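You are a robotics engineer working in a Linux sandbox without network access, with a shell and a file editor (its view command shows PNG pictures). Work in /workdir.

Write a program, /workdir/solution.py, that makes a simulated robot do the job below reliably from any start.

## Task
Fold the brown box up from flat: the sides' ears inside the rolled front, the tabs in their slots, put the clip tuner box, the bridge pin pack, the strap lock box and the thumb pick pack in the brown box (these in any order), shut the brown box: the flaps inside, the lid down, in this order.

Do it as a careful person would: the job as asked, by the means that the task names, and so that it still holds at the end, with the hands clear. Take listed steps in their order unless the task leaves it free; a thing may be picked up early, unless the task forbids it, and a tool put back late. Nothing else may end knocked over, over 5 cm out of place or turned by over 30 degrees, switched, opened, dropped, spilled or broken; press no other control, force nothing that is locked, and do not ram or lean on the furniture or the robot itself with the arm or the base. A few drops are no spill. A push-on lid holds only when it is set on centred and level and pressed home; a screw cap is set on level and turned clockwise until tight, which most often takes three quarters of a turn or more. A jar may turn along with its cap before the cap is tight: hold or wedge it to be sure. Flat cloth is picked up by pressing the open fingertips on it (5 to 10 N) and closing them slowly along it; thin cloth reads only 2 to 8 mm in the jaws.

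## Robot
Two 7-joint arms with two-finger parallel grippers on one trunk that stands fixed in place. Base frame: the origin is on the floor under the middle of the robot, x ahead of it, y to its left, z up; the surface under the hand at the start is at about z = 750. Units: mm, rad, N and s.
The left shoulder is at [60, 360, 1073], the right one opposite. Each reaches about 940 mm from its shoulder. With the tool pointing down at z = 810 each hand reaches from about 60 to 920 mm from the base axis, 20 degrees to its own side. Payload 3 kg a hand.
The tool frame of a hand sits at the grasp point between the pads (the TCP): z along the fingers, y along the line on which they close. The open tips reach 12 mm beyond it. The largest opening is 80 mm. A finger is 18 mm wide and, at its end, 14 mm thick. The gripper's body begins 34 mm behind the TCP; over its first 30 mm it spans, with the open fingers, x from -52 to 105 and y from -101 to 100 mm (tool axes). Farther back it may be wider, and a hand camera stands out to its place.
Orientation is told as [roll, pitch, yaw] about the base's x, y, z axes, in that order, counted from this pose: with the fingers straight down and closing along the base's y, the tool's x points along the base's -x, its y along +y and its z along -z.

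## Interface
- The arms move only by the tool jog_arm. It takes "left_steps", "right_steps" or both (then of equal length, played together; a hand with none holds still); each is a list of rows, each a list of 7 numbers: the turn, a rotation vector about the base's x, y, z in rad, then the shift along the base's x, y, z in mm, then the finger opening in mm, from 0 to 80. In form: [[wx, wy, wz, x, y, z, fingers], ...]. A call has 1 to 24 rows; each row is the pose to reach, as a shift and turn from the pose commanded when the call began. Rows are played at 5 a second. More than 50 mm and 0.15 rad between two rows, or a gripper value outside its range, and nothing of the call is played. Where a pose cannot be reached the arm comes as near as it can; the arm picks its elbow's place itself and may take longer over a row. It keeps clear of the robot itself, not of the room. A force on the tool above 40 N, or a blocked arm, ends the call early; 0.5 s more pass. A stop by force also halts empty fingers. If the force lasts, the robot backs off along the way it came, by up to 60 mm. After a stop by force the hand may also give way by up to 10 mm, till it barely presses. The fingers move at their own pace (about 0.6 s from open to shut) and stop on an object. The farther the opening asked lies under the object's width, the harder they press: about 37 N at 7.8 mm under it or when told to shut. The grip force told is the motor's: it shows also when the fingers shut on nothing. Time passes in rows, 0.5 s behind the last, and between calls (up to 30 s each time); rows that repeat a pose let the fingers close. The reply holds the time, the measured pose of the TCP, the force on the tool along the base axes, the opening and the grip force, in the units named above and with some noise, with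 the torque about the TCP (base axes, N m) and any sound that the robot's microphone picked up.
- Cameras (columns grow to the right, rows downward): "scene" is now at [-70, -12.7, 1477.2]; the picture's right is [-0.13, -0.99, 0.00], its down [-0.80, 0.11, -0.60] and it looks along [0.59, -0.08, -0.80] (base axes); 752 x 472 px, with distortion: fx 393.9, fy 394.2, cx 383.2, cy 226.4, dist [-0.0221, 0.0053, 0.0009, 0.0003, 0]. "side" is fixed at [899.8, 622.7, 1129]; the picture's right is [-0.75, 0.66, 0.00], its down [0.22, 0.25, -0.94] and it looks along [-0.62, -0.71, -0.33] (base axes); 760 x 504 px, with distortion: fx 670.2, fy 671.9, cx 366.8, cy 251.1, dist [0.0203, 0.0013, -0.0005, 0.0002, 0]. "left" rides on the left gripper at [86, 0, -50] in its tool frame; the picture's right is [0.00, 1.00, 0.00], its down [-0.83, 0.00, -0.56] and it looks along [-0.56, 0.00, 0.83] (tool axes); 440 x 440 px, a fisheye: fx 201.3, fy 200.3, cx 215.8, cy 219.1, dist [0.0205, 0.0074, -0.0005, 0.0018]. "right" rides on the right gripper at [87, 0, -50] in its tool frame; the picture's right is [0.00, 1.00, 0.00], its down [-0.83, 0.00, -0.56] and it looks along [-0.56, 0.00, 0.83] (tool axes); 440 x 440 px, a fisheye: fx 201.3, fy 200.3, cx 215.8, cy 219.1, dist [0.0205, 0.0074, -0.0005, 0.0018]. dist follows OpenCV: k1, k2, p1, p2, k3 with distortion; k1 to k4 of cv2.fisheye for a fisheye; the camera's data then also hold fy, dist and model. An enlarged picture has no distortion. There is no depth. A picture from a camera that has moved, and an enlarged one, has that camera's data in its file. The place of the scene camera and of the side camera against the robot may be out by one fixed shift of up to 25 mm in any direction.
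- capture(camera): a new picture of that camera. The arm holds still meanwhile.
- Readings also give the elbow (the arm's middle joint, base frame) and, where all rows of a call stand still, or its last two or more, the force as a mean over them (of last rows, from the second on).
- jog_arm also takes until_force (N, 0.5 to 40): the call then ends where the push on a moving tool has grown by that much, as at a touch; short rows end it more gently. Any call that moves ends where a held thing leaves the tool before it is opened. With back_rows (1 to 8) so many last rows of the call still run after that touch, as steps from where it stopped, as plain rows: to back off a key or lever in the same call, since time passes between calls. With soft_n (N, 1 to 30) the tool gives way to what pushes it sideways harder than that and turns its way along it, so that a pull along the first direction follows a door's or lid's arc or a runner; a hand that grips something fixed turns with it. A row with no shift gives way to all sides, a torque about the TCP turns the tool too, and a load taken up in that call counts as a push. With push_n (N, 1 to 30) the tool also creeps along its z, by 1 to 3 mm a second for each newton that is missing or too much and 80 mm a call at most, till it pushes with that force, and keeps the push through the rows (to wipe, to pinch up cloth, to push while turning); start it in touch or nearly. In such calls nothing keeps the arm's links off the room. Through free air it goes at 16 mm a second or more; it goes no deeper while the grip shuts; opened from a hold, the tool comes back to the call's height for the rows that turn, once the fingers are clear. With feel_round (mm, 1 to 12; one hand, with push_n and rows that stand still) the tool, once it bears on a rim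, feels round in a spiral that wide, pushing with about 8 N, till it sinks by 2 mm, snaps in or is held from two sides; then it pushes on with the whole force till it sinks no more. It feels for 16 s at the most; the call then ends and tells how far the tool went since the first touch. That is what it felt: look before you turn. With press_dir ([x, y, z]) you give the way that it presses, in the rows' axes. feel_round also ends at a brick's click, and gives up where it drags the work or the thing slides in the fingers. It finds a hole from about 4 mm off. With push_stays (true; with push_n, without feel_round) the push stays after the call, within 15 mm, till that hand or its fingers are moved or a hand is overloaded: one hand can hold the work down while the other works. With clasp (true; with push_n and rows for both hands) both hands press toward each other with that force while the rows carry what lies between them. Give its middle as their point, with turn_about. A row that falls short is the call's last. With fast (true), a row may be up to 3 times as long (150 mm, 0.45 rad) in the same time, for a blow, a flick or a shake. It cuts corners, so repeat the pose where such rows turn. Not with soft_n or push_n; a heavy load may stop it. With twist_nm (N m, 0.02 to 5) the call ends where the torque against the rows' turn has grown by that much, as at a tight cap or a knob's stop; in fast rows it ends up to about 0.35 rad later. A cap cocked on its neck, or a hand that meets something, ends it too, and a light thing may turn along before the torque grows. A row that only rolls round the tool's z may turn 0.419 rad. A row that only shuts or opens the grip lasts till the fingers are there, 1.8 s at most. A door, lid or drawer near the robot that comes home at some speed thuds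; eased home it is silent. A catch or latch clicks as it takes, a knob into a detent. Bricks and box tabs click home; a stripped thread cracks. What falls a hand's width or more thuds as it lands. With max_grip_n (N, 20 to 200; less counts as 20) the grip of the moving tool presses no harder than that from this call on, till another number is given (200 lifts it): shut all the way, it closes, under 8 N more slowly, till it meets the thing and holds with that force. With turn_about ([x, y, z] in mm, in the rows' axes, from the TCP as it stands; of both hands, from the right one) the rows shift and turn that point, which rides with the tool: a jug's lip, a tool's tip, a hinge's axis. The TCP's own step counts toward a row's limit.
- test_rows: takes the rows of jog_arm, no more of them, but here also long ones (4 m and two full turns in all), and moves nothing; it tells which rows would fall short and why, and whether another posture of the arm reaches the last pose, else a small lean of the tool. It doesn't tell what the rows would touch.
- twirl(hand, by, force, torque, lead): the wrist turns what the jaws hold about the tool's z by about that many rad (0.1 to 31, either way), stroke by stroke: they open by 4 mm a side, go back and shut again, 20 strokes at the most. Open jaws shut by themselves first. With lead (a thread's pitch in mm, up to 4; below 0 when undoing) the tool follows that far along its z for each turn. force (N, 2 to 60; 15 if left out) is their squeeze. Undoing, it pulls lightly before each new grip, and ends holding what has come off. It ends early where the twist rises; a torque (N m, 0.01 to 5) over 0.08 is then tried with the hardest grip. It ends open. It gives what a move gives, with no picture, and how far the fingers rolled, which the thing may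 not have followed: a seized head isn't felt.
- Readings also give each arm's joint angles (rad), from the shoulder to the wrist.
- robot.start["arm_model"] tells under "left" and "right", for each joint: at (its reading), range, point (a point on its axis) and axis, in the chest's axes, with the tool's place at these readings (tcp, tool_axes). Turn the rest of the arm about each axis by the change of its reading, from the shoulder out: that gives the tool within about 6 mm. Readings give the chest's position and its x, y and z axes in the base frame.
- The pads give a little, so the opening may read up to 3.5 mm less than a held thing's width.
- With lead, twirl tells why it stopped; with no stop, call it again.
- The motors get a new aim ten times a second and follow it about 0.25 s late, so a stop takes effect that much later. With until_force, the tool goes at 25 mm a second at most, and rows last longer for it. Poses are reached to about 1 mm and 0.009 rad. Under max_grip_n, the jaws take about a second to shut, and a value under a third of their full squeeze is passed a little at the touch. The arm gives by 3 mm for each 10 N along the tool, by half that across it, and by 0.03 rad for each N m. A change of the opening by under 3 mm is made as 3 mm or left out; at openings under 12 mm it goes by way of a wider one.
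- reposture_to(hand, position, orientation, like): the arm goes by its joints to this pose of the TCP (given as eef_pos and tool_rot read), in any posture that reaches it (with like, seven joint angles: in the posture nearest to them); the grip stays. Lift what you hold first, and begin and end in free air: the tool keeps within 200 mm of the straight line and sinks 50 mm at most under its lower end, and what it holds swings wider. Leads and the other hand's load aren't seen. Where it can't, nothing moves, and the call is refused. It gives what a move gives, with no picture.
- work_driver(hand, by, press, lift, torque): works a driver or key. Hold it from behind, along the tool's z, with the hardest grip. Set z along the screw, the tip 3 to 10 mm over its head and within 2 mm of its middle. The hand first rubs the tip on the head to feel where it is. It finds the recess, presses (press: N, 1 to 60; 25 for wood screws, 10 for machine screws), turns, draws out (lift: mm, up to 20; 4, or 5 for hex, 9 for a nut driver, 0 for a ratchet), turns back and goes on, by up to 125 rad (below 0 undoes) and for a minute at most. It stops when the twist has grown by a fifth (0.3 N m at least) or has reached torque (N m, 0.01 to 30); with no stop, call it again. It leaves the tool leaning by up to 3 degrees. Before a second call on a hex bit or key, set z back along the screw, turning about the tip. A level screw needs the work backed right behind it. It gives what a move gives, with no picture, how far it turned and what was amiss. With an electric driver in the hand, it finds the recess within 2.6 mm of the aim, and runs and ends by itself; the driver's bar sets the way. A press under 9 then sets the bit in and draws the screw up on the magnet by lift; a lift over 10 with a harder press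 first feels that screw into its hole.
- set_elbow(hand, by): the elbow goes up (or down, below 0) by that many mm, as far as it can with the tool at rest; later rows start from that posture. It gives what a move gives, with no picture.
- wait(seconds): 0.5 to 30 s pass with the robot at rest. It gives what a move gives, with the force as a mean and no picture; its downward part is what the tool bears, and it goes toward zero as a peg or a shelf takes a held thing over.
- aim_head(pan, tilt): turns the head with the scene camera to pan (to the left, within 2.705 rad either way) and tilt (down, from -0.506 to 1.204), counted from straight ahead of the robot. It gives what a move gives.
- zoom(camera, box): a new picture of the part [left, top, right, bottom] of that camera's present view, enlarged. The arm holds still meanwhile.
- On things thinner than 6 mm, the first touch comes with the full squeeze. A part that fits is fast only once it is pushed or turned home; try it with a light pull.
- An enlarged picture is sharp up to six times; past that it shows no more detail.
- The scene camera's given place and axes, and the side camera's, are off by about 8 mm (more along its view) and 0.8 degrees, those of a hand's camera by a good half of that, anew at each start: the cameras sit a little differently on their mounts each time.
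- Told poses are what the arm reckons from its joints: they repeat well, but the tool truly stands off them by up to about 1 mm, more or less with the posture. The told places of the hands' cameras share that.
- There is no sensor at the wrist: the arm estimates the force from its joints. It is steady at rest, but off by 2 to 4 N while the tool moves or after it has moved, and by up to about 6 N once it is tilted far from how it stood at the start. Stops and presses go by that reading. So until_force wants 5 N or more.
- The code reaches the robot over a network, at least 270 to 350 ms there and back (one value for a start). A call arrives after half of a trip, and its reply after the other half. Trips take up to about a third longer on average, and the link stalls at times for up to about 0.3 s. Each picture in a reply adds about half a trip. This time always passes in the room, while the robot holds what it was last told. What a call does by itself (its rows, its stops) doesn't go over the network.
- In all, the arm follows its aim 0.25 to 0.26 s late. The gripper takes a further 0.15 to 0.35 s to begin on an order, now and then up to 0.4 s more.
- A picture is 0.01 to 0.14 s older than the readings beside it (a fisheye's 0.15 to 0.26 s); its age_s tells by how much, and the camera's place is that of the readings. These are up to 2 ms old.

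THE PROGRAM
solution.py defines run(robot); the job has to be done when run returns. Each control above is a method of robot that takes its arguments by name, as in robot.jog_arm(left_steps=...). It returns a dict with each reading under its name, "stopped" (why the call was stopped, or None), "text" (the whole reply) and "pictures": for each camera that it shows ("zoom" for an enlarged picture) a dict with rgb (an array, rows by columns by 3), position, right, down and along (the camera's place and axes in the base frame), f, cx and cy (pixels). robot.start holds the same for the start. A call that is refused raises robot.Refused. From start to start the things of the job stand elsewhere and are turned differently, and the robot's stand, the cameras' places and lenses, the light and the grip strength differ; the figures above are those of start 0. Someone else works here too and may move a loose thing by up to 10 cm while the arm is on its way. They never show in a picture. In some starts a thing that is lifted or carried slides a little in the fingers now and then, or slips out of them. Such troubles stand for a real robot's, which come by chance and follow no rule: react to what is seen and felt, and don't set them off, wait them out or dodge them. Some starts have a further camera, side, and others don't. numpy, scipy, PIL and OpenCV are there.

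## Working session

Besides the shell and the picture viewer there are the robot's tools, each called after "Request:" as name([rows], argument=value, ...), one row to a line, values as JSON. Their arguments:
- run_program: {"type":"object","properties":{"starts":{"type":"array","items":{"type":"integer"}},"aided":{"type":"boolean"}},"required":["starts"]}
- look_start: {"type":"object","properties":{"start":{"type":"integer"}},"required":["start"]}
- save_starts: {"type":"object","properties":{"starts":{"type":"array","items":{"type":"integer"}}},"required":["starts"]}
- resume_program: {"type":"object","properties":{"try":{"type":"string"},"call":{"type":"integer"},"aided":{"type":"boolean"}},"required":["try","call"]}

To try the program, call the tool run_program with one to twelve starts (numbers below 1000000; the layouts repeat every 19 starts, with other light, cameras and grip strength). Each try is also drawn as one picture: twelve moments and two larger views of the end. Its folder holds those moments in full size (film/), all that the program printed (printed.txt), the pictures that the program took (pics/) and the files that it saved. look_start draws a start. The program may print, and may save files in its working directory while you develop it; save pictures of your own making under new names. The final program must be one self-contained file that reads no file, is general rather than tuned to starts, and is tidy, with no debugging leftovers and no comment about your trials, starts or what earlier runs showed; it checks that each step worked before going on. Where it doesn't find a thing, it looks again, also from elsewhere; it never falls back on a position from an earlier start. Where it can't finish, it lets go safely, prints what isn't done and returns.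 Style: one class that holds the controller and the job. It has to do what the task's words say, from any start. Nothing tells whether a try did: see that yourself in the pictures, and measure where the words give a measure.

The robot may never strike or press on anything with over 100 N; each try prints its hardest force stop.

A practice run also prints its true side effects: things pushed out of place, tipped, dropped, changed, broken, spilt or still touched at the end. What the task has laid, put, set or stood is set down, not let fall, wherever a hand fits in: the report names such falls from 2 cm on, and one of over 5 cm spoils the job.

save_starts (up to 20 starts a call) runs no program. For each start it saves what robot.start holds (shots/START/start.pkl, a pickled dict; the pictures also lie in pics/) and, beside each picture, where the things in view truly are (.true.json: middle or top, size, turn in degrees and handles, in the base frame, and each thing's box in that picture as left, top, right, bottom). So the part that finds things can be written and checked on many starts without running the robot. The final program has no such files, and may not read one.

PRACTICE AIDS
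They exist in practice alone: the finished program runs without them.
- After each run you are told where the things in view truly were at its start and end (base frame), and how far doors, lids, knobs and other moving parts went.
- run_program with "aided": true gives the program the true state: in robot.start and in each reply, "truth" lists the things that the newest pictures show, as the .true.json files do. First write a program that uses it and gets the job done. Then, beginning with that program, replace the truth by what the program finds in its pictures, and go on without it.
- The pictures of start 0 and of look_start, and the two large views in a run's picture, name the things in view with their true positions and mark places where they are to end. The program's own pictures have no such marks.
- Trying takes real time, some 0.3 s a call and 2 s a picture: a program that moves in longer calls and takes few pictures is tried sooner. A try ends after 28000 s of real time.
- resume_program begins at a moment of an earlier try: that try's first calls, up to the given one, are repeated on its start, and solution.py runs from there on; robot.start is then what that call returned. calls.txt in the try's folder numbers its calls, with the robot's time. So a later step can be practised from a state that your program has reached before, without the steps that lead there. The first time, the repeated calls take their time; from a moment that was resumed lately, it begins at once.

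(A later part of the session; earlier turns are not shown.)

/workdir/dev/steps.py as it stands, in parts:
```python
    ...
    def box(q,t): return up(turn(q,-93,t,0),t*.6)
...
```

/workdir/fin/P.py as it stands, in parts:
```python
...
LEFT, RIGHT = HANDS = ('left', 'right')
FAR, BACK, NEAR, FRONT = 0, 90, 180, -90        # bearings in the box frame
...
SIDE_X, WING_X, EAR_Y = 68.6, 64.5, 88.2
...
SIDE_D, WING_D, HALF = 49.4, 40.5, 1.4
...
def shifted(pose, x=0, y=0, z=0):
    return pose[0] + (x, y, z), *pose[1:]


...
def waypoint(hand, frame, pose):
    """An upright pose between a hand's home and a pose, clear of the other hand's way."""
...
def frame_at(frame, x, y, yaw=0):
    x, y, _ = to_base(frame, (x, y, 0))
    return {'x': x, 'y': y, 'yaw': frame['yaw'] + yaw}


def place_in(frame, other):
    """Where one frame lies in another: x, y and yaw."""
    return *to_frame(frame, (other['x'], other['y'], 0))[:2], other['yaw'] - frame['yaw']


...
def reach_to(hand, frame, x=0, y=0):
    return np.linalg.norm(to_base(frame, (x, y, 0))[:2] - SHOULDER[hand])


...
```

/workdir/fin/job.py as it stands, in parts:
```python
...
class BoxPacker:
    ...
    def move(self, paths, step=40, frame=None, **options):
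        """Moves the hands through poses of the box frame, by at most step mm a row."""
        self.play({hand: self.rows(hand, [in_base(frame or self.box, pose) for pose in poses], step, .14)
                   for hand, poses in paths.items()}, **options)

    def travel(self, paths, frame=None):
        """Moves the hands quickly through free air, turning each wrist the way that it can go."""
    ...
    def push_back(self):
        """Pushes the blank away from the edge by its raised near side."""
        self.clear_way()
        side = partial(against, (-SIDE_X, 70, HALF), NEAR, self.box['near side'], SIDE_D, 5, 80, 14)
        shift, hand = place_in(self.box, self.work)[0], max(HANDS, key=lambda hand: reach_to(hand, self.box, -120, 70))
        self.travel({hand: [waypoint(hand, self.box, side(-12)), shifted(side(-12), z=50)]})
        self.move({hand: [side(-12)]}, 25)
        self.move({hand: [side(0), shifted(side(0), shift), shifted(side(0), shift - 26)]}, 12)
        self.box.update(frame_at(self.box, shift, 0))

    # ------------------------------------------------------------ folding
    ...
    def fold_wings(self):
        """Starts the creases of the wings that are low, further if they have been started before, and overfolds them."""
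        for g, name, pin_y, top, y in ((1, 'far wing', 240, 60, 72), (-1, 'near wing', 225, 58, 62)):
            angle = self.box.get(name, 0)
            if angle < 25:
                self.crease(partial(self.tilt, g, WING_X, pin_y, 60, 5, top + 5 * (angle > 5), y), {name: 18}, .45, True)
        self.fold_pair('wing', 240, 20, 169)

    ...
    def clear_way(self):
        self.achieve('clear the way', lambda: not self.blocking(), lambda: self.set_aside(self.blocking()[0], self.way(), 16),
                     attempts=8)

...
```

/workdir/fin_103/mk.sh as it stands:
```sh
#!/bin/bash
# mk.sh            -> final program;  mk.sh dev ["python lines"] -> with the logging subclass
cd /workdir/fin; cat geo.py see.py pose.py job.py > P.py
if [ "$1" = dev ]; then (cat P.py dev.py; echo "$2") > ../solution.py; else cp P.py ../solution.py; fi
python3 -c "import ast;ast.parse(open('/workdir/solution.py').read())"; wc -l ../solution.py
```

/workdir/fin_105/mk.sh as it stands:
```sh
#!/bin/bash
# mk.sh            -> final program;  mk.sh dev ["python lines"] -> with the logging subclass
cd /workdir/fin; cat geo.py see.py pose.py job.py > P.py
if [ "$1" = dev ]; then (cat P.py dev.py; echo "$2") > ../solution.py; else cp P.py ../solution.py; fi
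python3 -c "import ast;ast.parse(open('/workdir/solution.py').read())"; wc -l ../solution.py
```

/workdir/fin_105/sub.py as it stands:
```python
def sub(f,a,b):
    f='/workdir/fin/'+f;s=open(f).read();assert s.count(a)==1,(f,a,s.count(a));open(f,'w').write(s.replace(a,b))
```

```bash
cd /workdir/fin; python3 show.py 106 124 -t 70 -p trouble | cut -c1-260; python3 show.py 106 132 -g 'TROUBLE|  !|^     ' -p NONE | cut -c1-260
```

```text
== 106_start124
  ! 292.6 let_go:859 left hand out of reach, approached as far as the arm can: row 2 (row 2: the arm would meet the robot's body; short by 11.0 mm and 0.0 rad)
     l[-43 273  99] w59.7 F[0 0 0] q[-1.9  0.3  2.1  3.  -1.   0.4  1.2] r[153  62 121] w0.0 F[ 0  3 -2] q[-1.7 -1.1  2.   1.6  1.   1.6  0. ]
 297.3 at(159,-41,2.7) moved(-0,0,0.0) err(-0.2,1.1,-0.1) nw=4 q0.93 F3,4 
  ! 304.6 enter:815 left hand out of reach, approached as far as the arm can: row 3 (row 3: the arm would meet the robot's body; short by 66.0 mm and 0.035 rad)
     l[-41 275 100] w59.7 F[-1  2  0] q[-1.9  0.3  2.1  3.  -1.   0.4  1.2] r[134  62  79] w0.0 F[-2  2 -1] q[-1.7 -1.1  2.   1.7  1.1  1.6  0. ]
  TROUBLE out of reach of the left hand
     l[-41 275 100] w59.7 F[-1  2  0] q[-1.9  0.3  2.1  3.  -1.   0.4  1.2] r[134  62  79] w0.0 F[-2  2 -1] q[-1.7 -1.1  2.   1.7  1.1  1.6  0. ]
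  shot 4 trouble ba=0 li=-1 fl=0 fs=48 fw=18 fbe=1 nw=0 [ 0. -1.  1.] 0.0
  ! 306.2 let_go:847 left hand out of reach, approached as far as the arm can: row 1 elbow left -55 -> [104.9, 445.0, 1385.0]
     l[-41 275 100] w59.7 F[-1  2 -1] q[-1.9  0.3  2.1  3.  -1.   0.4  1.2] r[134  62  79] w0.0 F[ 0  3 -1] q[-1.7 -1.1  2.   1.7  1.1  1.6  0. ]
  ! 309.1 let_go:859 left hand out of reach, approached as far as the arm can: row 2 (row 2: the arm would meet the robot's body; short by 11.0 mm and 0.0 rad)
     l[-41 275 100] w59.7 F[-1  2 -1] q[-1.9  0.3  2.1  3.  -1.   0.4  1.2] r[153  62 120] w0.0 F[ 0  3 -2] q[-1.7 -1.1  2.   1.6  1.   1.6  0. ]
 313.5 at(159,-41,2.8) moved(0,0,0.0) err(-0.1,1.2,-0.1) nw=4 q0.95 F2,4 
  TROUBLE could not fold the near wing
     l[ 59 387 192] w79.8 F[ 0  0 -1] q[-2.   0.9  1.9  2.8 -1.   1.1 -0.8] r[  31 -192  192] w79.8 F[-2  1  0] q[-0.8 -0.7  1.2  2.7  0.9  0.9 -1.8]
  shot 5 trouble fr=1 to=0 in=-0 li=-1 fl=0 fs=48 fw=18 ffe=0 nfe=0 [ 0. -1.  1.] 0.0
 321.9 at(159,-41,2.7) moved(-0,-0,-0.0) err(-0.2,1.0,-0.2) fw=18/18 nw=4 q0.95 F1,3 
  ! 333.8 tilt:1185 elbow right 23 -> [-211.0, -212.0, 1180.1]
     l[ 78 241  82] w59.7 F[ 0 -1 -2] q[-1.2  1.1  1.4  2.5 -1.3  1.1 -1.9] r[-142   73   80] w0.0 F[-1  2 -1] q[-0.2 -1.1  1.9  2.6  1.4  0.6  0.4]
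 351.1 at(161,-42,3.2) moved(2,-1,0.5) err(0.6,1.0,0.3) fw=21/20 q0.94 F25,5  l+0.1/23N #175 far wing 18
  ! 360.1 enter:815 left hand out of reach, approached as far as the arm can: row 3 (row 3: the arm would meet the robot's body; short by 55.0 mm and 0.017 rad)
     l[-46 267  97] w59.7 F[ 1  1 -1] q[-1.9  0.3  2.1  3.  -1.   0.4  1.2] r[133  62  79] w0.0 F[-2  1 -1] q[-1.6 -1.1  2.   1.7  1.1  1.6 -0. ]
  TROUBLE out of reach of the left hand
     l[-46 267  97] w59.7 F[ 1  1 -1] q[-1.9  0.3  2.1  3.  -1.   0.4  1.2] r[133  62  79] w0.0 F[-2  1 -1] q[-1.6 -1.1  2.   1.7  1.1  1.6 -0. ]
  shot 6 trouble ba=0 li=-1 fl=0 fs=48 fw=20 fbe=1 nw=0 [-1. -1.  1.] 0.0
  ! 361.7 let_go:847 left hand out of reach, approached as far as the arm can: row 1 elbow left -55 -> [110.0, 437.0, 1386.0]
     l[-46 268  98] w59.7 F[0 1 0] q[-1.9  0.3  2.1  3.  -1.   0.4  1.2] r[132  62  79] w0.0 F[-1  0 -2] q[-1.6 -1.1  2.   1.7  1.1  1.6 -0. ]
  ! 364.5 let_go:859 left hand out of reach, approached as far as the arm can: row 2 (row 2: the arm would meet the robot's body; short by 15.0 mm and 0.0 rad)
     l[-46 267  98] w59.7 F[0 1 0] q[-1.9  0.3  2.1  3.  -1.   0.4  1.2] r[151  62 120] w0.0 F[-2  1  0] q[-1.7 -1.1  2.   1.6  1.1  1.6  0. ]
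 368.7 at(161,-42,3.2) moved(-0,0,0.0) err(0.4,1.1,0.3) nw=3 q0.95 F2,3 
  ! 375.7 enter:815 left hand out of reach, approached as far as the arm can: row 3 (row 3: the arm would meet the robot's body; short by 61.0 mm and 0.035 rad)
     l[-42 272  99] w59.7 F[1 1 0] q[-1.9  0.3  2.1  3.  -1.   0.4  1.2] r[134  62  80] w0.0 F[0 1 0] q[-1.7 -1.1  2.   1.7  1.1  1.6  0. ]
  TROUBLE out of reach of the left hand
     l[-42 272  99] w59.7 F[1 1 0] q[-1.9  0.3  2.1  3.  -1.   0.4  1.2] r[134  62  80] w0.0 F[0 1 0] q[-1.7 -1.1  2.   1.7  1.1  1.6  0. ]
  shot 7 trouble ba=0 li=-1 fl=0 fs=48 fw=20 fbe=1 nw=0 [-0. -1.  1.] 0.0
  ! 377.2 let_go:847 left hand out of reach, approached as far as the arm can: row 1 elbow left -55 -> [107.0, 443.0, 1385.0]
     l[-42 273  99] w59.7 F[1 1 0] q[-1.9  0.3  2.1  3.  -1.   0.4  1.2] r[134  62  80] w0.0 F[0 1 0] q[-1.7 -1.1  2.   1.7  1.1  1.6  0. ]
  ! 380.3 let_go:859 left hand out of reach, approached as far as the arm can: row 2 (row 2: the arm would meet the robot's body; short by 15.0 mm and 0.0 rad)
     l[-42 273  99] w59.7 F[1 1 0] q[-1.9  0.3  2.1  3.  -1.   0.4  1.2] r[154  62 121] w0.0 F[-2  2 -2] q[-1.7 -1.1  2.   1.6  1.   1.6  0. ]
 384.5 at(161,-42,3.2) moved(0,-0,-0.0) err(0.5,1.1,0.3) nw=5 q0.94 F2,3 
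  ! 391.5 enter:815 left hand out of reach, approached as far as the arm can: row 3 (row 3: the arm would meet the robot's body; short by 51.0 mm and 0.017 rad)
     l[-49 264  96] w59.7 F[1 2 0] q[-1.9  0.3  2.1  3.  -0.9  0.4  1.2] r[134  62  80] w0.0 F[-2  2 -2] q[-1.7 -1.1  2.1  1.7  1.1  1.5  0. ]
  TROUBLE out of reach of the left hand
     l[-49 264  96] w59.7 F[1 2 0] q[-1.9  0.3  2.1  3.  -0.9  0.4  1.2] r[134  62  80] w0.0 F[-2  2 -2] q[-1.7 -1.1  2.1  1.7  1.1  1.5  0. ]
  shot 8 trouble ba=0 li=-1 fl=0 fs=48 fw=20 fbe=1 nw=0 [-0. -1.  1.] 0.0
  ! 393.1 let_go:847 left hand out of reach, approached as far as the arm can: row 1 elbow left -55 -> [110.0, 432.0, 1387.0]
     l[-49 265  96] w59.7 F[1 1 0] q[-1.9  0.3  2.1  3.  -0.9  0.4  1.2] r[134  62  80] w0.0 F[-2  1 -2] q[-1.7 -1.1  2.1  1.7  1.1  1.5  0. ]
  ! 396.1 let_go:859 left hand out of reach, approached as far as the arm can: row 2 (row 2: the arm would meet the robot's body; short by 15.0 mm and 0.0 rad)
     l[-49 264  96] w59.7 F[1 1 0] q[-1.9  0.3  2.1  3.  -0.9  0.4  1.2] r[154  63 121] w0.0 F[-1  2 -1] q[-1.7 -1.   2.   1.6  1.   1.6  0. ]
 401.1 at(161,-42,3.2) moved(0,0,0.0) err(0.5,1.1,0.3) nw=5 q0.94 F2,3 
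  TROUBLE could not fold the near wing
     l[ 62 387 191] w79.8 F[ 0  0 -1] q[-2.   0.9  1.9  2.8 -1.   1.1 -0.8] r[  30 -191  193] w80.1 F[ 0  2 -1] q[-0.8 -0.7  1.2  2.7  0.8  0.9 -1.8]
  shot 9 trouble fr=1 to=0 in=-0 li=-1 fl=0 fs=48 fw=20 ffe=0 nfe=0 [-1. -1.  1.] 0.0
 409.6 at(161,-42,3.2) moved(0,-0,-0.0) err(0.5,1.0,0.3) fw=21/20 nw=4 q0.94 F2,3 
  ! 420.3 tilt:1185 elbow right 29 -> [-205.2, -210.0, 1191.8]
     l[ 79 240  83] w59.7 F[ 1 -1 -1] q[-1.2  1.1  1.4  2.5 -1.3  1.1 -1.9] r[-142   71   79] w0.0 F[-1  1  0] q[-0.3 -1.1  1.9  2.6  1.4  0.6  0.4]
 436.6 at(163,-43,3.9) moved(2,-1,0.7) err(-0.2,0.4,-0.0) fw=21/22 q0.95 F26,4  l+0.2/24N #225 far wing 18
  ! 446.0 enter:815 left hand out of reach, approached as far as the arm can: row 1 elbow left -55 -> [128.0, 383.9, 1391.1]
     l[-79 226  83] w59.7 F[ 0  0 -1] q[-1.7  0.2  2.1  3.  -1.   0.2  1.5] r[134  63  80] w0.0 F[-1  2 -1] q[-1.6 -1.1  2.   1.6  1.1  1.6 -0. ]
  ! 447.1 tilt:1185 left hand out of reach, approached as far as the arm can: row 1 elbow left -55 -> [128.0, 383.9, 1391.1]
     l[-79 225  83] w59.7 F[ 0  0 -1] q[-1.7  0.2  2.1  3.  -1.   0.2  1.5] r[134  63  80] w0.0 F[-1  2 -1] q[-1.6 -1.1  2.   1.6  1.1  1.6 -0. ]
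 462.9 at(163,-42,4.2) moved(-0,1,0.3) err(-0.4,0.5,0.3) nw=20 q0.92 F30,4  l+0.4/23N #239 near wing 18
  ! 468.5 enter:814 right hand out of reach, approached as far as the arm can: row 8 (row 8: the arm would meet the robot's body; short by 52.0 mm and 0.07 rad)
     l[ 54 391 140] w59.7 F[ 1  1 -1] q[-1.9  1.2  1.7  2.8 -1.4  1.3 -2.2] r[-106  172   91] w19.8 F[-1  1 -1] q[-0.6 -0.9  1.9  2.3  1.1  0.8  0.4]
  TROUBLE out of reach of the right hand
     l[ 54 391 140] w59.7 F[ 1  1 -1] q[-1.9  1.2  1.7  2.8 -1.4  1.3 -2.2] r[-106  172   91] w19.8 F[-1  1 -1] q[-0.6 -0.9  1.9  2.3  1.1  0.8  0.4]
  shot 10 trouble ba=0 li=-1 fl=0 fw=22 fbe=1 ns=44 nw=16 nbe=1 [ 0. -1.  1.] 0.0
 481.1 at(163,-42,4.2) moved(-0,-0,-0.0) err(-0.5,0.3,0.3) fw=22/22 nw=22 q0.94 F3,3 
  shot 11 end fr=0 to=0 in=-0 li=-1 fl=0 fs=48 fw=22 ffe=0 nfe=0 [ 1. -0.  1.] 0.0
END 489.1 70
== 106_start132
  ! 138.1 skim:1097 stopped in row 6 (right hand): the force on the tool passed its limit at 40 N (the reading
     l[  2 392 192] w80.0 F[0 0 0] q[-1.3  0.8  1.8  2.6 -0.9  1.  -0.4] r[  -1 -218   12] w60.0 F[-1  1  1] q[-2.3 -0.5  2.4  2.8  1.4  0.3 -2.8]
  TROUBLE stopped in row 6 (right hand): the force on the tool passed its limit at 40 N (t
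     l[  2 392 192] w80.0 F[0 0 0] q[-1.3  0.8  1.8  2.6 -0.9  1.  -0.4] r[  -1 -218   12] w60.0 F[-1  1  1] q[-2.3 -0.5  2.4  2.8  1.4  0.3 -2.8]
  ! 246.3 tilt:1185 elbow right 50 -> [-192.9, -191.0, 1191.9]
     l[84 30 84] w80.0 F[ 0 -1  0] q[-0.3  1.2  1.3  1.7 -1.   1.3 -1.8] r[-146   60   79] w0.0 F[-1  2  2] q[-0.3 -1.1  1.9  2.7  1.5  0.6  0.2]
  ! 306.4 tilt:1185 elbow right 52 -> [-192.0, -187.1, 1187.0]
     l[ 78 240  83] w59.9 F[-1 -1 -1] q[-0.9  1.2  1.4  2.3 -1.3  1.2 -1.9] r[-145   72   80] w0.0 F[-2  0  1] q[-0.3 -1.1  1.9  2.7  1.5  0.6  0.3]
  ! 334.7 enter:815 elbow left -55 -> [239.8, 484.0, 1316.2]
     l[-78 225  82] w59.9 F[-1  0 -1] q[-1.   0.7  1.4  2.8 -1.4  0.7  1.7] r[134  62  79] w0.0 F[ 1  0 -1] q[-1.8 -1.1  2.   1.6  1.1  1.6 -0. ]
  ! 514.1 latch:1324 stopped in row 6 (right hand): the held thing left the tool; the commanded pose is now the
     l[ 69 134 116] w29.6 F[ 1 -1 -1] q[-0.8  1.   1.3  2.3 -1.2  0.6 -0.2] r[  1 -72  31] w27.4 F[0 0 4] q[-1.3 -1.   2.   2.5  1.5  0.9 -0.5]
  ! 521.0 press:1322 heard: click, click
```

```bash
cd /workdir/fin; head -50 /workdir/runs/106_start124/log.txt | cut -c1-240; cat ksim.py | head -120
```

```text
  look 19.6 at(156,-71,17.8) err(-0.3,0.3,-0.1) q0.97 F2,3 
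  edge 214.5 0.1 work(375,-40) 4
MARK 26.6 survey
  park tpp from(158,333,6) to(195,400,-18) lean0
  spot tpp True 130 0.85 at(162,333,96) err(2.5,0.7,-2.0) 
  look 57.2 at(156,-71,17.7) moved(-0,0,-0.0) err(-0.4,0.5,-0.1) q0.94 F2,3 
  park slb from(-37,-250,-28) to(-37,-261,-18) lean0
  spot slb True 130 0.83 at(-35,-253,152) err(2.6,-0.4,0.5) 
  look 82.8 at(156,-71,17.8) moved(-0,0,0.0) err(-0.5,0.5,-0.1) q0.92 F2,4 
  ! 93.4 skim:1097 stopped in row 9 (right hand): the force on the tool passed its limit at 40 N (the reading
     l[158 359 192] w79.5 F[1 0 0] q[-1.8  1.   1.9  2.7 -1.1  1.2 -0.7] r[  -1 -217   13] w60.0 F[0 2 0] q[-1.8 -0.6  2.3  2.6  1.3  0.4 -2.6]
  TROUBLE stopped in row 9 (right hand): the force on the tool passed its limit at 40 N (t
     l[158 359 192] w79.5 F[1 0 0] q[-1.8  1.   1.9  2.7 -1.1  1.2 -0.7] r[  -1 -217   13] w60.0 F[0 2 0] q[-1.8 -0.6  2.3  2.6  1.3  0.4 -2.6]
  shot 1 trouble fr=-0 to=-0 in=0 fs=-0 fw=0 ffe=-0 ns=-0 nfe=-0 [ 0. -1.  1.] 0.0
  look 100.6 at(156,-71,17.8) moved(-0,-0,-0.0) err(-0.5,0.5,-0.1) q0.94 F2,3 
  skim 1.1
  look 118.4 at(144,-35,17.8) moved(-0,-3,0.0) err(-0.3,0.8,-0.1) q0.92 F2,11  r-0.6/11N
  contacts (-131.8, 120) (133.3, -30)
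  skim 0.7 0.5
  look 151.5 at(97,-43,1.1) moved(1,-0,1.1) err(0.9,0.9,0.2) q0.90 F2,9  r-0.3/8N
MARK 154.1 bring the blank to the bench's edge 
  look 172.2 at(99,-43,1.2) moved(2,-0,0.2) err(0.6,0.6,0.3) ns=39 q0.89 F21,6  l+0.0/19N
MARK 174.8 fold the near side 44
  look 188.9 at(159,-40,2.7) moved(-1,2,1.5) err(0.1,0.6,-0.2) q0.94 F1,4 
MARK 191.5 push the blank back 
  ! 198.8 tilt:1185 elbow right 69 -> [-210.8, -218.1, 1188.0]
     l[84 30 84] w80.1 F[ 0  0 -1] q[-0.5  1.2  1.3  2.  -1.1  1.2 -1.7] r[-143   59   80] w0.0 F[-1  0  0] q[-0.2 -1.1  1.9  2.6  1.4  0.6  0.4]
  look 214.9 at(160,-41,2.9) moved(1,-1,0.2) err(0.5,-0.1,0.0) fs=16/16 q0.87 F19,7  l+0.1/18N
MARK 217.6 fold the far side 16
  look 236.4 at(159,-41,3.1) moved(-1,0,0.2) err(0.0,1.4,0.2) fs=49/48 q0.95 F5,21  r-0.4/20N
MARK 239.1 fold the far side 50
  look 263.6 at(159,-41,2.8) moved(-0,-0,-0.3) err(-0.3,1.0,-0.1) fw=18/18 q0.95 F24,5  l+0.2/21N
MARK 266.2 fold the far wing 18
  ! 272.1 enter:815 left hand out of reach, approached as far as the arm can: row 3 (row 3: the arm would meet the robot's body; short by 57.0 mm and 0.017 rad)
     l[-46 268  98] w59.7 F[0 1 0] q[-1.9  0.3  2.1  3.  -1.   0.4  1.2] r[134  62  79] w0.0 F[-1  2 -2] q[-1.6 -1.1  2.   1.7  1.1  1.6  0. ]
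  TROUBLE out of reach of the left hand
     l[-46 268  98] w59.7 F[0 1 0] q[-1.9  0.3  2.1  3.  -1.   0.4  1.2] r[134  62  79] w0.0 F[-1  2 -2] q[-1.6 -1.1  2.   1.7  1.1  1.6  0. ]
  shot 2 trouble ba=0 li=-1 fl=0 fs=48 fw=18 fbe=1 nw=0 [ 0. -1.  1.] 0.0
  ! 273.7 let_go:847 left hand out of reach, approached as far as the arm can: row 1 elbow left -55 -> [108.8, 439.0, 1386.0]
     l[-46 268  97] w59.7 F[ 0  2 -1] q[-1.9  0.3  2.1  3.  -1.   0.4  1.2] r[134  62  79] w0.0 F[-1  2 -1] q[-1.6 -1.1  2.   1.7  1.1  1.6  0. ]
  ! 276.7 let_go:859 left hand out of reach, approached as far as the arm can: row 2 (row 2: the arm would meet the robot's body; short by 11.0 mm and 0.0 rad)
     l[-46 268  97] w59.7 F[0 2 0] q[-1.9  0.3  2.1  3.  -1.   0.4  1.2] r[153  63 120] w0.0 F[-2  3 -2] q[-1.7 -1.1  2.   1.6  1.1  1.6  0. ]
  look 281.1 at(159,-41,2.7) moved(0,0,-0.1) err(-0.1,1.0,-0.2) nw=5 q0.95 F2,4 
  ! 288.2 enter:815 left hand out of reach, approached as far as the arm can: row 3 (row 3: the arm would meet the robot's body; short by 63.0 mm and 0.035 rad)
     l[-43 273  99] w59.7 F[0 0 0] q[-1.9  0.3  2.1  3.  -1.   0.4  1.2] r[134  62  80] w0.0 F[-1  3 -2] q[-1.6 -1.1  2.   1.7  1.1  1.5  0. ]
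  TROUBLE out of reach of the left hand
     l[-43 273  99] w59.7 F[0 0 0] q[-1.9  0.3  2.1  3.  -1.   0.4  1.2] r[134  62  80] w0.0 F[-1  3 -2] q[-1.6 -1.1  2.   1.7  1.1  1.5  0. ]
  shot 3 trouble ba=0 li=-1 fl=0 fs=48 fw=18 fbe=1 nw=0 [ 0. -1.  1.] 0.0
  ! 289.8 let_go:847 left hand out of reach, approached as far as the arm can: row 1 elbow left -55 -> [107.0, 447.0, 1384.3]
     l[-43 273  99] w59.7 F[0 0 0] q[-1.9  0.3  2.1  3.  -1.   0.4  1.2] r[134  62  80] w0.0 F[ 0  2 -1] q[-1.6 -1.1  2.   1.7  1.1  1.5  0. ]
"""offline kinematic run of the job: joint margins and arm-arm clearance per step"""
import pickle,glob,json,sys,traceback,importlib
import numpy as np,cv2
import P
from P import *
S0=pickle.load(open('/workdir/shots/0/start.pkl','rb'))
EDGE={0:317,1:367,2:315,3:316,4:266,5:216,6:316,7:266,8:366,9:467,10:217,11:316,12:266,13:316,14:266,15:366,17:216,18:266}
class Arm:
    def __init__(s,h):
        s.h=h;m=S0['arm_model'][h];s.rng=np.array(m['range']);g=-1 if h==LEFT else 1;y=SHOULDER[h][1]
        s.pt=vec((60,y,1073),(60,y,1073),(60,y,1389),(142.5,y,1389),(60,y,1773),(60,y,1773),(-28,y,1880));s.ax=vec((0,0,g),(0,1,0),(0,0,g),(0,1,0),(0,0,g),(0,1,0),(0,0,g));s.tcp=vec(-28,y,1980)
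        # capsules: link index (after which joint), ends in the zero pose, radius
        C=[(2,(60,0,1169),(60,0,1319),60),(3,(142,-60,1389),(142,60,1389),60),(4,(60,0,1463),(60,0,1563),60),(4,(60,70,1573),(60,90,1713),28),(5,(60,-10,1773),(60,80,1773),50),
           (6,(-28,0,1720),(-28,0,1860),44),(6,(-28,-75,1915),(-28,75,1915),30),(6,(20,0,1905),(70,0,1915),18),(0,(60,0,750),(60,0,1073),70),(1,(60,-60,1073),(60,60,1073),60)]
        s.caps=[(k,np.linspace(vec(*a),vec(*b),5)+(0,y,0),r) for k,a,b,r in C];s.rad=np.repeat([c[2] for c in s.caps],5)
    def fk(s,q,full=False):
        R=np.eye(3);t=np.zeros(3);O=[];Z=[];F=[]
        for k in range(7):
            O.append(R@s.pt[k]+t);Z.append(R@s.ax[k]);Q=cv2.Rodrigues(s.ax[k]*q[k])[0];t=t+R@(s.pt[k]-Q@s.pt[k]);R=R@Q;F.append((R,t))
        if full: return np.vstack([p@F[k][0].T+F[k][1] for k,p,r in s.caps]),O[3]
        p=R@s.tcp+t;O=np.array(O);Z=np.array(Z);d=(p-O)/300
        return p,R,np.vstack([Z[:,1]*d[:,2]-Z[:,2]*d[:,1],Z[:,2]*d[:,0]-Z[:,0]*d[:,2],Z[:,0]*d[:,1]-Z[:,1]*d[:,0],Z.T])
    def ik(s,q,p,R,n=40,like=None):
        q=np.array(q,float)
        for i in range(n):
            a,Q,J=s.fk(q);e=np.r_[(p-a)/300,cv2.Rodrigues(R@Q.T)[0][:,0]];k=np.linalg.norm(e)
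            if k<2e-3 and like is None: break
            for _ in range(2):
                H=J.T@np.linalg.inv(J@J.T+1e-3*np.eye(6));d=H@(e*min(1,.12/(k+1e-9)))
                if like is not None and i<n-8: d+=.3*(np.eye(7)-H@J)@(like-q)
                hit=(q+d<s.rng[:,0])|(q+d>s.rng[:,1])
                if not hit.any(): break
                J=J*~hit
            q=np.clip(q+d,*s.rng.T)
        return q,k
ARM={h:Arm(h) for h in HANDS}
def clearance(q):
    a,b=(ARM[h].fk(q[h],True)[0] for h in HANDS);D=np.linalg.norm(a[:,None]-b[None],axis=2)-ARM[LEFT].rad[:,None]-ARM[RIGHT].rad[None]
    return D.min()
def own(h,q):
    a=ARM[h].fk(q,True)[0];r=ARM[h].rad;return (np.linalg.norm(a[20:40,None]-a[None,40:],axis=2)-r[20:40,None]-r[None,40:]).min()
class Fake:
    class Refused(Exception): pass
    def __init__(s,S):
        s.q={h:np.array(S[h+'_joint angles']) for h in HANDS};s.cmd={h:ARM[h].fk(s.q[h])[:2] for h in HANDS};s.w={h:80 for h in HANDS};s.t=0;s.start=s.reply();s.stat={};s.tag='start';s.nrep=0
    def reply(s):
        r={'stopped':None,'text':'','heard':'click, click' if 'roll' in getattr(s,'tag','') else ''}
        for h in HANDS:
            p,R=s.cmd[h];r.update({h+'_eef_pos':list(p),h+'_tool_rot':list(Rotation.from_matrix(R@DOWN).as_euler('xyz')),h+'_width':s.w[h],h+'_grasp_force':0,h+'_joint angles':list(s.q[h]),h+'_elbow':list(ARM[h].fk(s.q[h],True)[1])})
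        return r
    def note(s,err):
        d=s.stat.setdefault(s.tag,{'arms':(999,),'l':(9,),'r':(9,),'own':(999,),'err':(0,),'sing':(9,)});ln=[f.name[:8]+str(f.lineno) for f in traceback.extract_stack() if f.filename.endswith('P.py') and f.name not in('play','move','travel')][-1]
        d['arms']=min(d['arms'],(round(clearance(s.q)),ln))
        for h in HANDS:
            m=np.minimum(s.q[h]-ARM[h].rng[:,0],ARM[h].rng[:,1]-s.q[h]);d[h[0]]=min(d[h[0]],(round(m.min(),2),int(m.argmin()+1),ln));d['own']=min(d['own'],(round(own(h,s.q[h])),h[0],ln));d['sing']=min(d['sing'],(round(s.q[h][5],2),h[0],ln))
        d['err']=max(d['err'],(round(err*300),ln))
    def jog_arm(s,**k):
        c=dict(s.cmd);rows={h:k[h+'_steps'] for h in HANDS if h+'_steps' in k};n=len(list(rows.values())[0]);s.t+=.85+.2*n;assert n<=24
        last={h:np.zeros(7) for h in rows}
        for i in range(n):
            e=0;moved=False
            for h in rows:
                r=np.array(rows[h][i]);f=3 if k.get('fast') else 1
                assert np.linalg.norm((r-last[h])[3:6])<=50*f and np.linalg.norm(rotvec(rot(r[:3])@rot(last[h][:3]).T))<=.15*f and 0<=r[6]<=80
                moved|=np.abs(r-last[h])[:6].max()>1e-6;last[h]=r
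                s.cmd[h]=c[h][0]+r[3:6],rot(r[:3])@c[h][1];s.w[h]=r[6];s.q[h],x=ARM[h].ik(s.q[h],*s.cmd[h]);e=max(e,x)
            if moved: s.note(e)
        return s.reply()
    def reposture_to(s,hand,position,orientation,like):
        s.cmd[hand]=vec(*position),Rotation.from_euler('xyz',orientation).as_matrix()@DOWN;s.q[hand],e=ARM[hand].ik(like,*s.cmd[hand],60,np.array(like));s.t+=4;s.nrep+=1;s.note(e);return s.reply()
    def set_elbow(s,hand,by):
        A=ARM[hand];q=s.q[hand];z=A.fk(q,True)[1][2]+by
        for _ in range(200):
            n=np.linalg.svd(A.fk(q)[2])[2][-1];e=lambda q:abs(A.fk(q,True)[1][2]-z)
            c=min((A.ik(q+k*n,*s.cmd[hand])[0] for k in(.03,-.03)),key=e)
            if e(c)>=e(q): break
            q=c
        s.q[hand]=q;s.t+=2;s.elb=getattr(s,'elb',[])+[hand[0]+':'+s.tag];s.note(0);return s.reply()
class Dry(BoxPacker):
    def __init__(s,n):
        s.S=pickle.load(open(f'/workdir/shots/{n}/start.pkl','rb'));super().__init__(Fake(s.S));s.n=n;s.fw=None
    def survey(s):
        n=s.n;T={t['name']:t for f in glob.glob(f'/workdir/shots/{n}/pics/*.true.json') for t in json.load(open(f))['things']};f=lambda t:dict(x=t['centre'][0],y=t['centre'][1],yaw=t['yaw'])
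        s.box=f(T['brown box']);s.edge=dict(x=EDGE[n],y=s.box['y'],yaw=0) if n in EDGE else frame_at(dict(x=0,y=0,yaw=-44.5),278,398)
        s.true={g:f(T[g]) for g in GOODS};s.goods=dict(s.true);s.work=work_place(s.box,s.edge);s.go_home()
        v=s.scene=make_view('scene',s.S['pictures']['scene']);f=fit_box([v],search_box([v],s.box,30,3),['x','y','yaw'])[0];v['position']=v['position']+(s.box['x']-f['x'],s.box['y']-f['y'],0)
        ys=np.arange(-200,-700,-4);w=sample(v['wood'],project(v,grid(s.edge,np.arange(20,280,10),ys))).mean(1);s.end=ys[np.argmax(w<.1)] if (w<.1).any() else -700;s.end=-350 if n==16 else s.end;s.notes=[]
    def look(s,e): s.box.update(e);s.robot.t+=2.5
    def view(s,h): s.robot.t+=.6
    def spot(s,name,*a): s.goods[name]=s.true[name];return True
    def width(s,h): return getattr(s,'fw',None) or 3
    def height(s,h): return max(.5,super().height(h))
    def free(s,p,*also):
        e=to_frame(s.edge,p);ok=(e[...,0]>2)&(e[...,0]<300)&(e[...,1]>s.end)
        for n,g in s.true.items(): ok&=np.any(np.abs(to_frame(g,p))[...,:2]>vec(*GOODS[n][0][:2])/2+6,-1)
        ok|=(e[...,0]>=300)&(sample(s.scene['wood']+s.scene['card']+s.scene['cloth']*len(also),project(s.scene,p))>.6)
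        return ok.mean()
    def lower(s,hand,grip,*a): s.fw=grip['across'];super().lower(hand,grip,*a);return True
    def carry(s,name,grip,target,floor=0):
        if not floor: s.notes.append(name[:5]+'(%.0f,%.0f)>'%place_in(s.edge,grip)[:2]+'(%.0f,%.0f)'%place_in(s.edge,target)[:2]+'L%.0f'%grip['lean'])
        tag=s.robot.tag;s.robot.tag=tag if floor else 'park';h=super().carry(name,grip,target,floor);s.fw=None;s.true[name]=s.goods[name];s.go_home() if not floor else 0;s.robot.tag=tag;return h
    def push_sideways(s): s.notes.append('C%d,%d'%tuple(c[1]*1 for c in s.contacts().values())+''.join('+-'[int(c[0]<0)] for c in s.contacts().values()));super().push_sideways()
    def achieve(s,what,done,step,expected=None,attempts=3):
        if 'clear' in what:
            for _ in range(8):
                if done(): return
                try: step()
                except RuntimeError as e: s.notes.append('FAIL '+s.blocking()[0][:5]+'(%.0f,%.0f)'%place_in(s.edge,s.goods[s.blocking()[0]])[:2]);raise KeyError
            s.notes.append('LOOP');raise KeyError
        s.robot.tag=('pack' if 'pack' in what else what.replace('fold the ','').replace('the ','')[:14])+str(list((expected or {'':''}).values())[0]);super().achieve(what,done,step,expected,attempts)
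def one(n,verbose=False):
    j=Dry(n);o=[]
    with suppress(KeyError): j.run()
    for tag,d in j.robot.stat.items():
        if tag=='start': continue
        bad={k:v for k,v in d.items() if verbose or {'arms':v[0]<ARMS,'l':v[0]<.04,'r':v[0]<.04,'own':v[0]<25,'err':v[0]>2,'sing':v[0]<.05}[k]}
        if bad: o.append(tag+': '+' '.join(k+'='+','.join(map(str,v)) for k,v in bad.items()))
    return f"{n} work({j.work['x']:.0f},{j.work['y']:.0f}) t={j.robot.t:.0f} end={j.end} "+' '.join(j.notes+getattr(j.robot,'elb',[]))+''.join('\n     '+x for x in o)
ARMS=13
if __name__=='__main__':
```

```bash
cd /workdir/runs; for d in $(ls -d 09[5-9]_* 10[0-6]_*); do n=${d#*start}; l=$((n%19)); if [ $l = 5 -o $l = 10 -o $l = 17 ]; then echo "== $d L$l $(grep -o 'work(.*)' $d/log.txt)"; grep -B1 -E 'MARK.*(edge|back $|far wing 18)' $d/log.txt | grep -o 'at([^)]*)' | tr '\n' ' '; echo; grep -E 'out of reach' $d/log.txt | grep -v let_go | cut -c1-170 | head -4; fi; done; echo; grep -h -B1 'MARK.*push the blank back' 10[3-6]_*/log.txt | grep -o 'at(.*) err' | sort | uniq | awk '{printf "%s %s; ", $1, $2}'
```

```text
== 095_start36 L17 work(377,-44)
at(96,-42,-0.4) at(159,-42,1.0) at(162,-43,1.2) 
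  ! 306.3 enter:781 left hand out of reach, approached as far as the arm can: row 1 elbow left -55 -> [127.0, 371.0, 1392.0]
  ! 639.0 carry:1349 left hand out of reach, approached as far as the arm can: row 1 (row 1: the arm would meet the robot's body; short by 55.0 mm and 0.087 rad)
  TROUBLE out of reach
== 095_start43 L5 work(376,-43)
at(95,-48,-0.7) at(160,-50,0.4) at(164,-51,1.3) 
  ! 292.8 enter:781 left hand out of reach, approached as far as the arm can: row 1 elbow left -55 -> [133.0, 372.9, 1391.0]
== 098_start67 L10 work(375,-40)

  ! 113.6 skim:1065 left hand out of reach, approached as far as the arm can: row 2 (row 2: the arm would meet the robot's body; short by 19.0 mm and 0.017 rad)
  TROUBLE out of reach
  ! 131.9 skim:1065 left hand out of reach, approached as far as the arm can: row 2 (row 2: the arm would meet the robot's body; short by 19.0 mm and 0.017 rad)
  TROUBLE out of reach
== 099_start67 L10 work(375,-40)

  ! 126.8 skim:1077 left hand out of reach, approached as far as the arm can: row 5 (row 5: the arm would meet the other arm; short by 61.0 mm and 0.052 rad)
  TROUBLE out of reach of the left hand
  ! 132.3 go_home:825 left hand out of reach, approached as far as the arm can: row 1 (row 1: the arm would meet the other arm; short by 52.0 mm and 0.0 rad)
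== 099_start81 L5 work(376,-43)
at(95,-40,-0.5) at(160,-41,0.4) at(164,-41,0.6) 
  ! 289.6 enter:813 left hand out of reach, approached as far as the arm can: row 1 elbow left -55 -> [129.9, 378.2, 1391.1]
  ! 688.2 carry:1401 left hand out of reach, approached as far as the arm can: row 1 (row 1: the arm would meet the robot's body; short by 76.0 mm and 0.157 rad)
  TROUBLE out of reach of the left hand
  ! 716.8 carry:1401 left hand out of reach, approached as far as the arm can: row 1 (row 1: the arm would meet the robot's body; short by 71.0 mm and 0.14 rad)
== 099_start86 L10 work(376,-50)
at(96,-78,0.8) at(159,-76,1.9) at(162,-78,2.5) 
  ! 296.2 enter:813 left hand out of reach, approached as far as the arm can: row 1 elbow left -55 -> [141.0, 360.1, 1389.1]
== 099_start93 L17 work(376,-44)
at(95,-50,-0.5) at(158,-51,0.2) at(162,-52,1.7) 
  ! 295.7 enter:813 left hand out of reach, approached as far as the arm can: row 1 elbow left -55 -> [131.0, 370.1, 1391.8]
  ! 609.4 carry:1401 left hand out of reach, approached as far as the arm can: row 1 (row 1: the arm would meet the robot's body; short by 67.0 mm and 0.105 rad)
  TROUBLE out of reach of the left hand
  ! 652.2 pick:1372 left hand out of reach, approached as far as the arm can: row 1 elbow left -55 -> [93.1, 482.9, 1374.1]
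== 100_start81 L5 

== 101_start81 L5 

  ! 15.4 probe:1727 left hand out of reach, approached as far as the arm can: row 2 (row 2: the arm would meet the robot's body; short by 3.0 mm and 0.0 rad)
out of reach of the left hand
  ! 25.7 probe:1727 left hand out of reach, approached as far as the arm can: row 2 (row 2: the arm would meet the robot's body; short by 9.0 mm and 0.0 rad)
out of reach of the left hand
== 102_start67 L10 work(375,-40)
at(96,-42,1.1) 
== 102_start81 L5 work(376,-43)
at(96,-40,-0.4) 
== 103_start100 L5 work(375,-43)
at(96,-41,-0.1) at(156,-40,1.1) at(158,-41,1.7) 
  ! 253.7 enter:815 left hand out of reach, approached as far as the arm can: row 3 (row 3: the arm would meet the robot's body; short by 36.0 mm and 0.017 rad)
  TROUBLE out of reach of the left hand
  ! 271.7 enter:815 left hand out of reach, approached as far as the arm can: row 1 elbow left -55 -> [126.1, 378.0, 1392.0]
== 103_start105 L10 work(378,-41)
at(97,-46,1.5) at(157,-41,2.9) at(159,-46,3.3) 
  ! 268.2 enter:815 left hand out of reach, approached as far as the arm can: row 1 elbow left -55 -> [130.0, 375.9, 1392.1]
  ! 290.2 enter:814 right hand out of reach, approached as far as the arm can: row 8 (row 8: the arm would meet the robot's body; short by 10.0 mm and 0.017 rad)
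== 103_start112 L17 work(375,-44)
at(95,-41,-0.5) at(156,-42,0.4) at(158,-41,0.5) 
  ! 268.1 enter:815 left hand out of reach, approached as far as the arm can: row 1 elbow left -55 -> [127.1, 373.9, 1392.1]
== 106_start124 L10 work(375,-40)
at(97,-43,1.1) at(159,-40,2.7) at(159,-41,2.8) at(161,-42,3.2) at(163,-43,3.9) 
  ! 272.1 enter:815 left hand out of reach, approached as far as the arm can: row 3 (row 3: the arm would meet the robot's body; short by 57.0 mm and 0.017 rad)
  TROUBLE out of reach of the left hand
  ! 288.2 enter:815 left hand out of reach, approached as far as the arm can: row 3 (row 3: the arm would meet the robot's body; short by 63.0 mm and 0.035 rad)
  TROUBLE out of reach of the left hand
== 106_start131 L17 work(375,-45)
at(96,-44,-0.6) at(158,-46,0.2) at(161,-47,0.7) 
  ! 254.3 enter:815 left hand out of reach, approached as far as the arm can: row 1 elbow left -55 -> [129.1, 371.2, 1392.0]
  ! 255.5 tilt:1185 left hand out of reach, approached as far as the arm can: row 1 elbow left -55 -> [132.0, 375.8, 1390.9]

at(140,-99,0.6) moved(-5,1,0.8); at(141,-115,0.3) moved(-5,1,0.8); at(143,-116,0.3) moved(-3,0,0.8); at(143,-116,0.5) moved(-7,1,1.0); at(144,-110,1.1) moved(-3,1,1.1); at(146,-103,0.7) moved(-2,0,0.8); at(147,-110,0.3) moved(-2,0,0.5); at(152,-72,2.0) moved(-8,2,1.3); at(152,-72,2.5) moved(-8,3,1.9); at(154,-83,1.0) moved(-6,2,1.2); at(154,-84,0.7) moved(-6,1,1.0); at(154,-89,0.6) moved(-6,1,0.9); at(155,-73,1.0) moved(-5,0,0.9); at(155,-91,0.7) moved(-5,0,0.7); at(156,-32,1.9) moved(-4,1,1.5); at(156,-40,1.1) moved(-4,1,1.0); at(156,-42,0.4) moved(-4,1,0.9); at(156,-75,1.7) moved(-4,1,1.0); at(157,-41,2.9) moved(-3,4,1.3); at(158,-46,0.2) moved(-2,-0,0.7); at(159,-40,2.7) moved(-1,2,1.5); at(159,-78,1.9) moved(-1,1,1.0); 
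```

```bash
cd /workdir/fin; cat > e6.py <<'E'
from sub import sub
sub('job.py', '''        """Pushes the blank away from the edge by its raised near side."""
        self.clear_way()
        side = partial(against, (-SIDE_X, 70, HALF), NEAR, self.box['near side'], SIDE_D, 5, 80, 14)
        shift, hand = place_in(self.box, self.work)[0], max(HANDS, key=lambda hand: reach_to(hand, self.box, -120, 70))
        self.travel({hand: [waypoint(hand, self.box, side(-12)), shifted(side(-12), z=50)]})
        self.move({hand: [side(-12)]}, 25)
        self.move({hand: [side(0), shifted(side(0), shift), shifted(side(0), shift - 26)]}, 12)
        self.box.update(frame_at(self.box, shift, 0))
''', '''        """Pushes the blank away from the edge by its raised near side, turning it square as far as the ear lets it."""
        self.clear_way()
        side = partial(against, (-SIDE_X, 70, HALF), NEAR, self.box['near side'], SIDE_D, 5, 80, 14)
        shift, _, turn = place_in(self.box, self.work)
        hand = max(HANDS, key=lambda hand: reach_to(hand, self.box, -120, 70))
        self.travel({hand: [waypoint(hand, self.box, side(-12)), shifted(side(-12), z=50)]})
        self.move({hand: [side(-12)]}, 25)
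        self.box.update(frame_at(self.box, shift, 0, turn - 1.8))
        self.move({hand: [side(0), shifted(side(0), -26)]}, 12)
''')
sub('job.py', '''        for g, name, pin_y, top, y in ((1, 'far wing', 240, 60, 72), (-1, 'near wing', 225, 58, 62)):
''', '''        near_y = np.interp(reach_to(LEFT, self.box, -77, 225), (300, 330), (205, 225))
        for g, name, pin_y, top, y in ((1, 'far wing', 240, 60, 72), (-1, 'near wing', near_y, 58, 62)):
''')
E
python3 e6.py; ./mk.sh; tail -5 ksim.py; python3 ksim.py 5 10 17 12
```

```text
1564 ../solution.py
if __name__=='__main__':
    import multiprocessing as mp
    v='-v' in sys.argv;L=[int(a) for a in sys.argv[1:] if a!='-v'] or range(19)
    with mp.Pool(2) as p:
        for r in p.imap(partial(one,verbose=v),L): print(r,flush=True)multiprocessing.pool.RemoteTraceback: 
"""
Traceback (most recent call last):
  File "/workdir/fin/ksim.py", line 113, in one
    with suppress(KeyError): j.run()
                             ~~~~~^^
  File "/workdir/fin/P.py", line 980, in run
    jobs[0][1]()
    ~~~~~~~~~~^^
  File "/workdir/fin/P.py", line 992, in fold_up
    self.achieve("bring the blank to the bench's edge", self.overhangs, self.push_to_edge, attempts=6)
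    ~~~~~~~~~~~~^^^^^^^^^^^^^^^^^^^^^^^^^^^^^^^^^^^^^^^^^^^^^^^^^^^^^^^^^^^^^^^^^^^^^^^^^^^^^^^^^^^^^^
  File "/workdir/fin/ksim.py", line 110, in achieve
    s.robot.tag=('pack' if 'pack' in what else what.replace('fold the ','').replace('the ','')[:14])+str(list((expected or {'':''}).values())[0]);super().achieve(what,done,step,expected,attempts)
                                                                                                                                                  ~~~~~~~~~~~~~~~^^^^^^^^^^^^^^^^^^^^^^^^^^^^^^^^^^
  File "/workdir/fin/P.py", line 951, in achieve
    step()
    ~~~~^^
  File "/workdir/fin/P.py", line 1111, in push_to_edge
    self.clear_way()
    ~~~~~~~~~~~~~~^^
  File "/workdir/fin/P.py", line 1459, in clear_way
    self.achieve('clear the way', lambda: not self.blocking(), lambda: self.set_aside(self.blocking()[0], self.way(), 16),
    ~~~~~~~~~~~~^^^^^^^^^^^^^^^^^^^^^^^^^^^^^^^^^^^^^^^^^^^^^^^^^^^^^^^^^^^^^^^^^^^^^^^^^^^^^^^^^^^^^^^^^^^^^^^^^^^^^^^^^^
  File "/workdir/fin/ksim.py", line 106, in achieve
    if done(): return
       ~~~~^^
  File "/workdir/fin/P.py", line 1459, in <lambda>
    self.achieve('clear the way', lambda: not self.blocking(), lambda: self.set_aside(self.blocking()[0], self.way(), 16),
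                                              ~~~~~~~~~~~~~^^
  File "/workdir/fin/P.py", line 1454, in blocking
    way = self.way()
  File "/workdir/fin/P.py", line 1073, in way
    shift = self.shift()
  File "/workdir/fin/P.py", line 1042, in shift
    room = min(room_behind(self.box, self.overlying), default=1e3)
TypeError: 'numpy.float64' object is not iterable
"""

The above exception was the direct cause of the following exception:

Traceback (most recent call last):
  File "/workdir/fin/ksim.py", line 124, in <module>
    for r in p.imap(partial(one,verbose=v),L): print(r,flush=True)
             ~~~~~~^^^^^^^^^^^^^^^^^^^^^^^^^^
TypeError: 'numpy.float64' object is not iterable
```

```bash
cd /workdir/fin; python3 show.py 106 -g 'TROUBLE|out of reach|passed|blocked|REFUSED|Trace|heard' -p NONE | grep -v -E '^ +! .*(let_go)' | awk '/== 106_start124/{skip=1;next} /^==/{skip=0} !skip' | cut -c1-200
```

```text
== 106_start116
  TROUBLE the thumb pick pack is not between the fingers
  ! 551.6 press:1322 heard: click, click
== 106_start118
  ! 451.1 press:1322 heard: click, click
== 106_start121
  ! 247.9 enter:815 left hand out of reach, approached as far as the arm can: row 1 elbow left -55 -> [143.9, 370.9, 1388.0]
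  ! 249.1 tilt:1185 left hand out of reach, approached as far as the arm can: row 1 elbow left -55 -> [143.9, 370.9, 1388.0]
  ! 446.1 press:1322 heard: click, click stopped in row 9 (right hand): the held thing left the tool; the commanded pose is now the
== 106_start123
  ! 348.3 press:1322 heard: click, click
== 106_start125
  ! 522.3 press:1322 heard: click, click
== 106_start126
  ! 423.5 press:1322 heard: click, click
== 106_start127
  ! 499.7 press:1322 heard: click, click
== 106_start128
  ! 463.2 press:1322 heard: click, click stopped in row 11 (right hand): the held thing left the tool; the commanded pose is now th
  TROUBLE the bridge pin pack has moved
== 106_start130
  TROUBLE a finger came down on something
  ! 82.2 go_home:827 left hand out of reach, approached as far as the arm can: row 3 (row 3: the arm is stretched; short by 19.0 mm and 0.07 rad)
  TROUBLE the bridge pin pack has moved
  ! 482.5 press:1322 heard: click, click
  TROUBLE the clip tuner box slipped out
  TROUBLE the strap lock box slipped out
  ! 768.6 go_home:827 left hand out of reach, approached as far as the arm can: row 5 (row 5: the arm is stretched; short by 35.0 mm and 0.035 rad)
== 106_start131
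  ! 254.3 enter:815 left hand out of reach, approached as far as the arm can: row 1 elbow left -55 -> [129.1, 371.2, 1392.0]
  ! 255.5 tilt:1185 left hand out of reach, approached as far as the arm can: row 1 elbow left -55 -> [132.0, 375.8, 1390.9]
  ! 477.6 press:1322 heard: click, click
== 106_start132
  ! 138.1 skim:1097 stopped in row 6 (right hand): the force on the tool passed its limit at 40 N (the reading
  TROUBLE stopped in row 6 (right hand): the force on the tool passed its limit at 40 N (t
  ! 521.0 press:1322 heard: click, click
```

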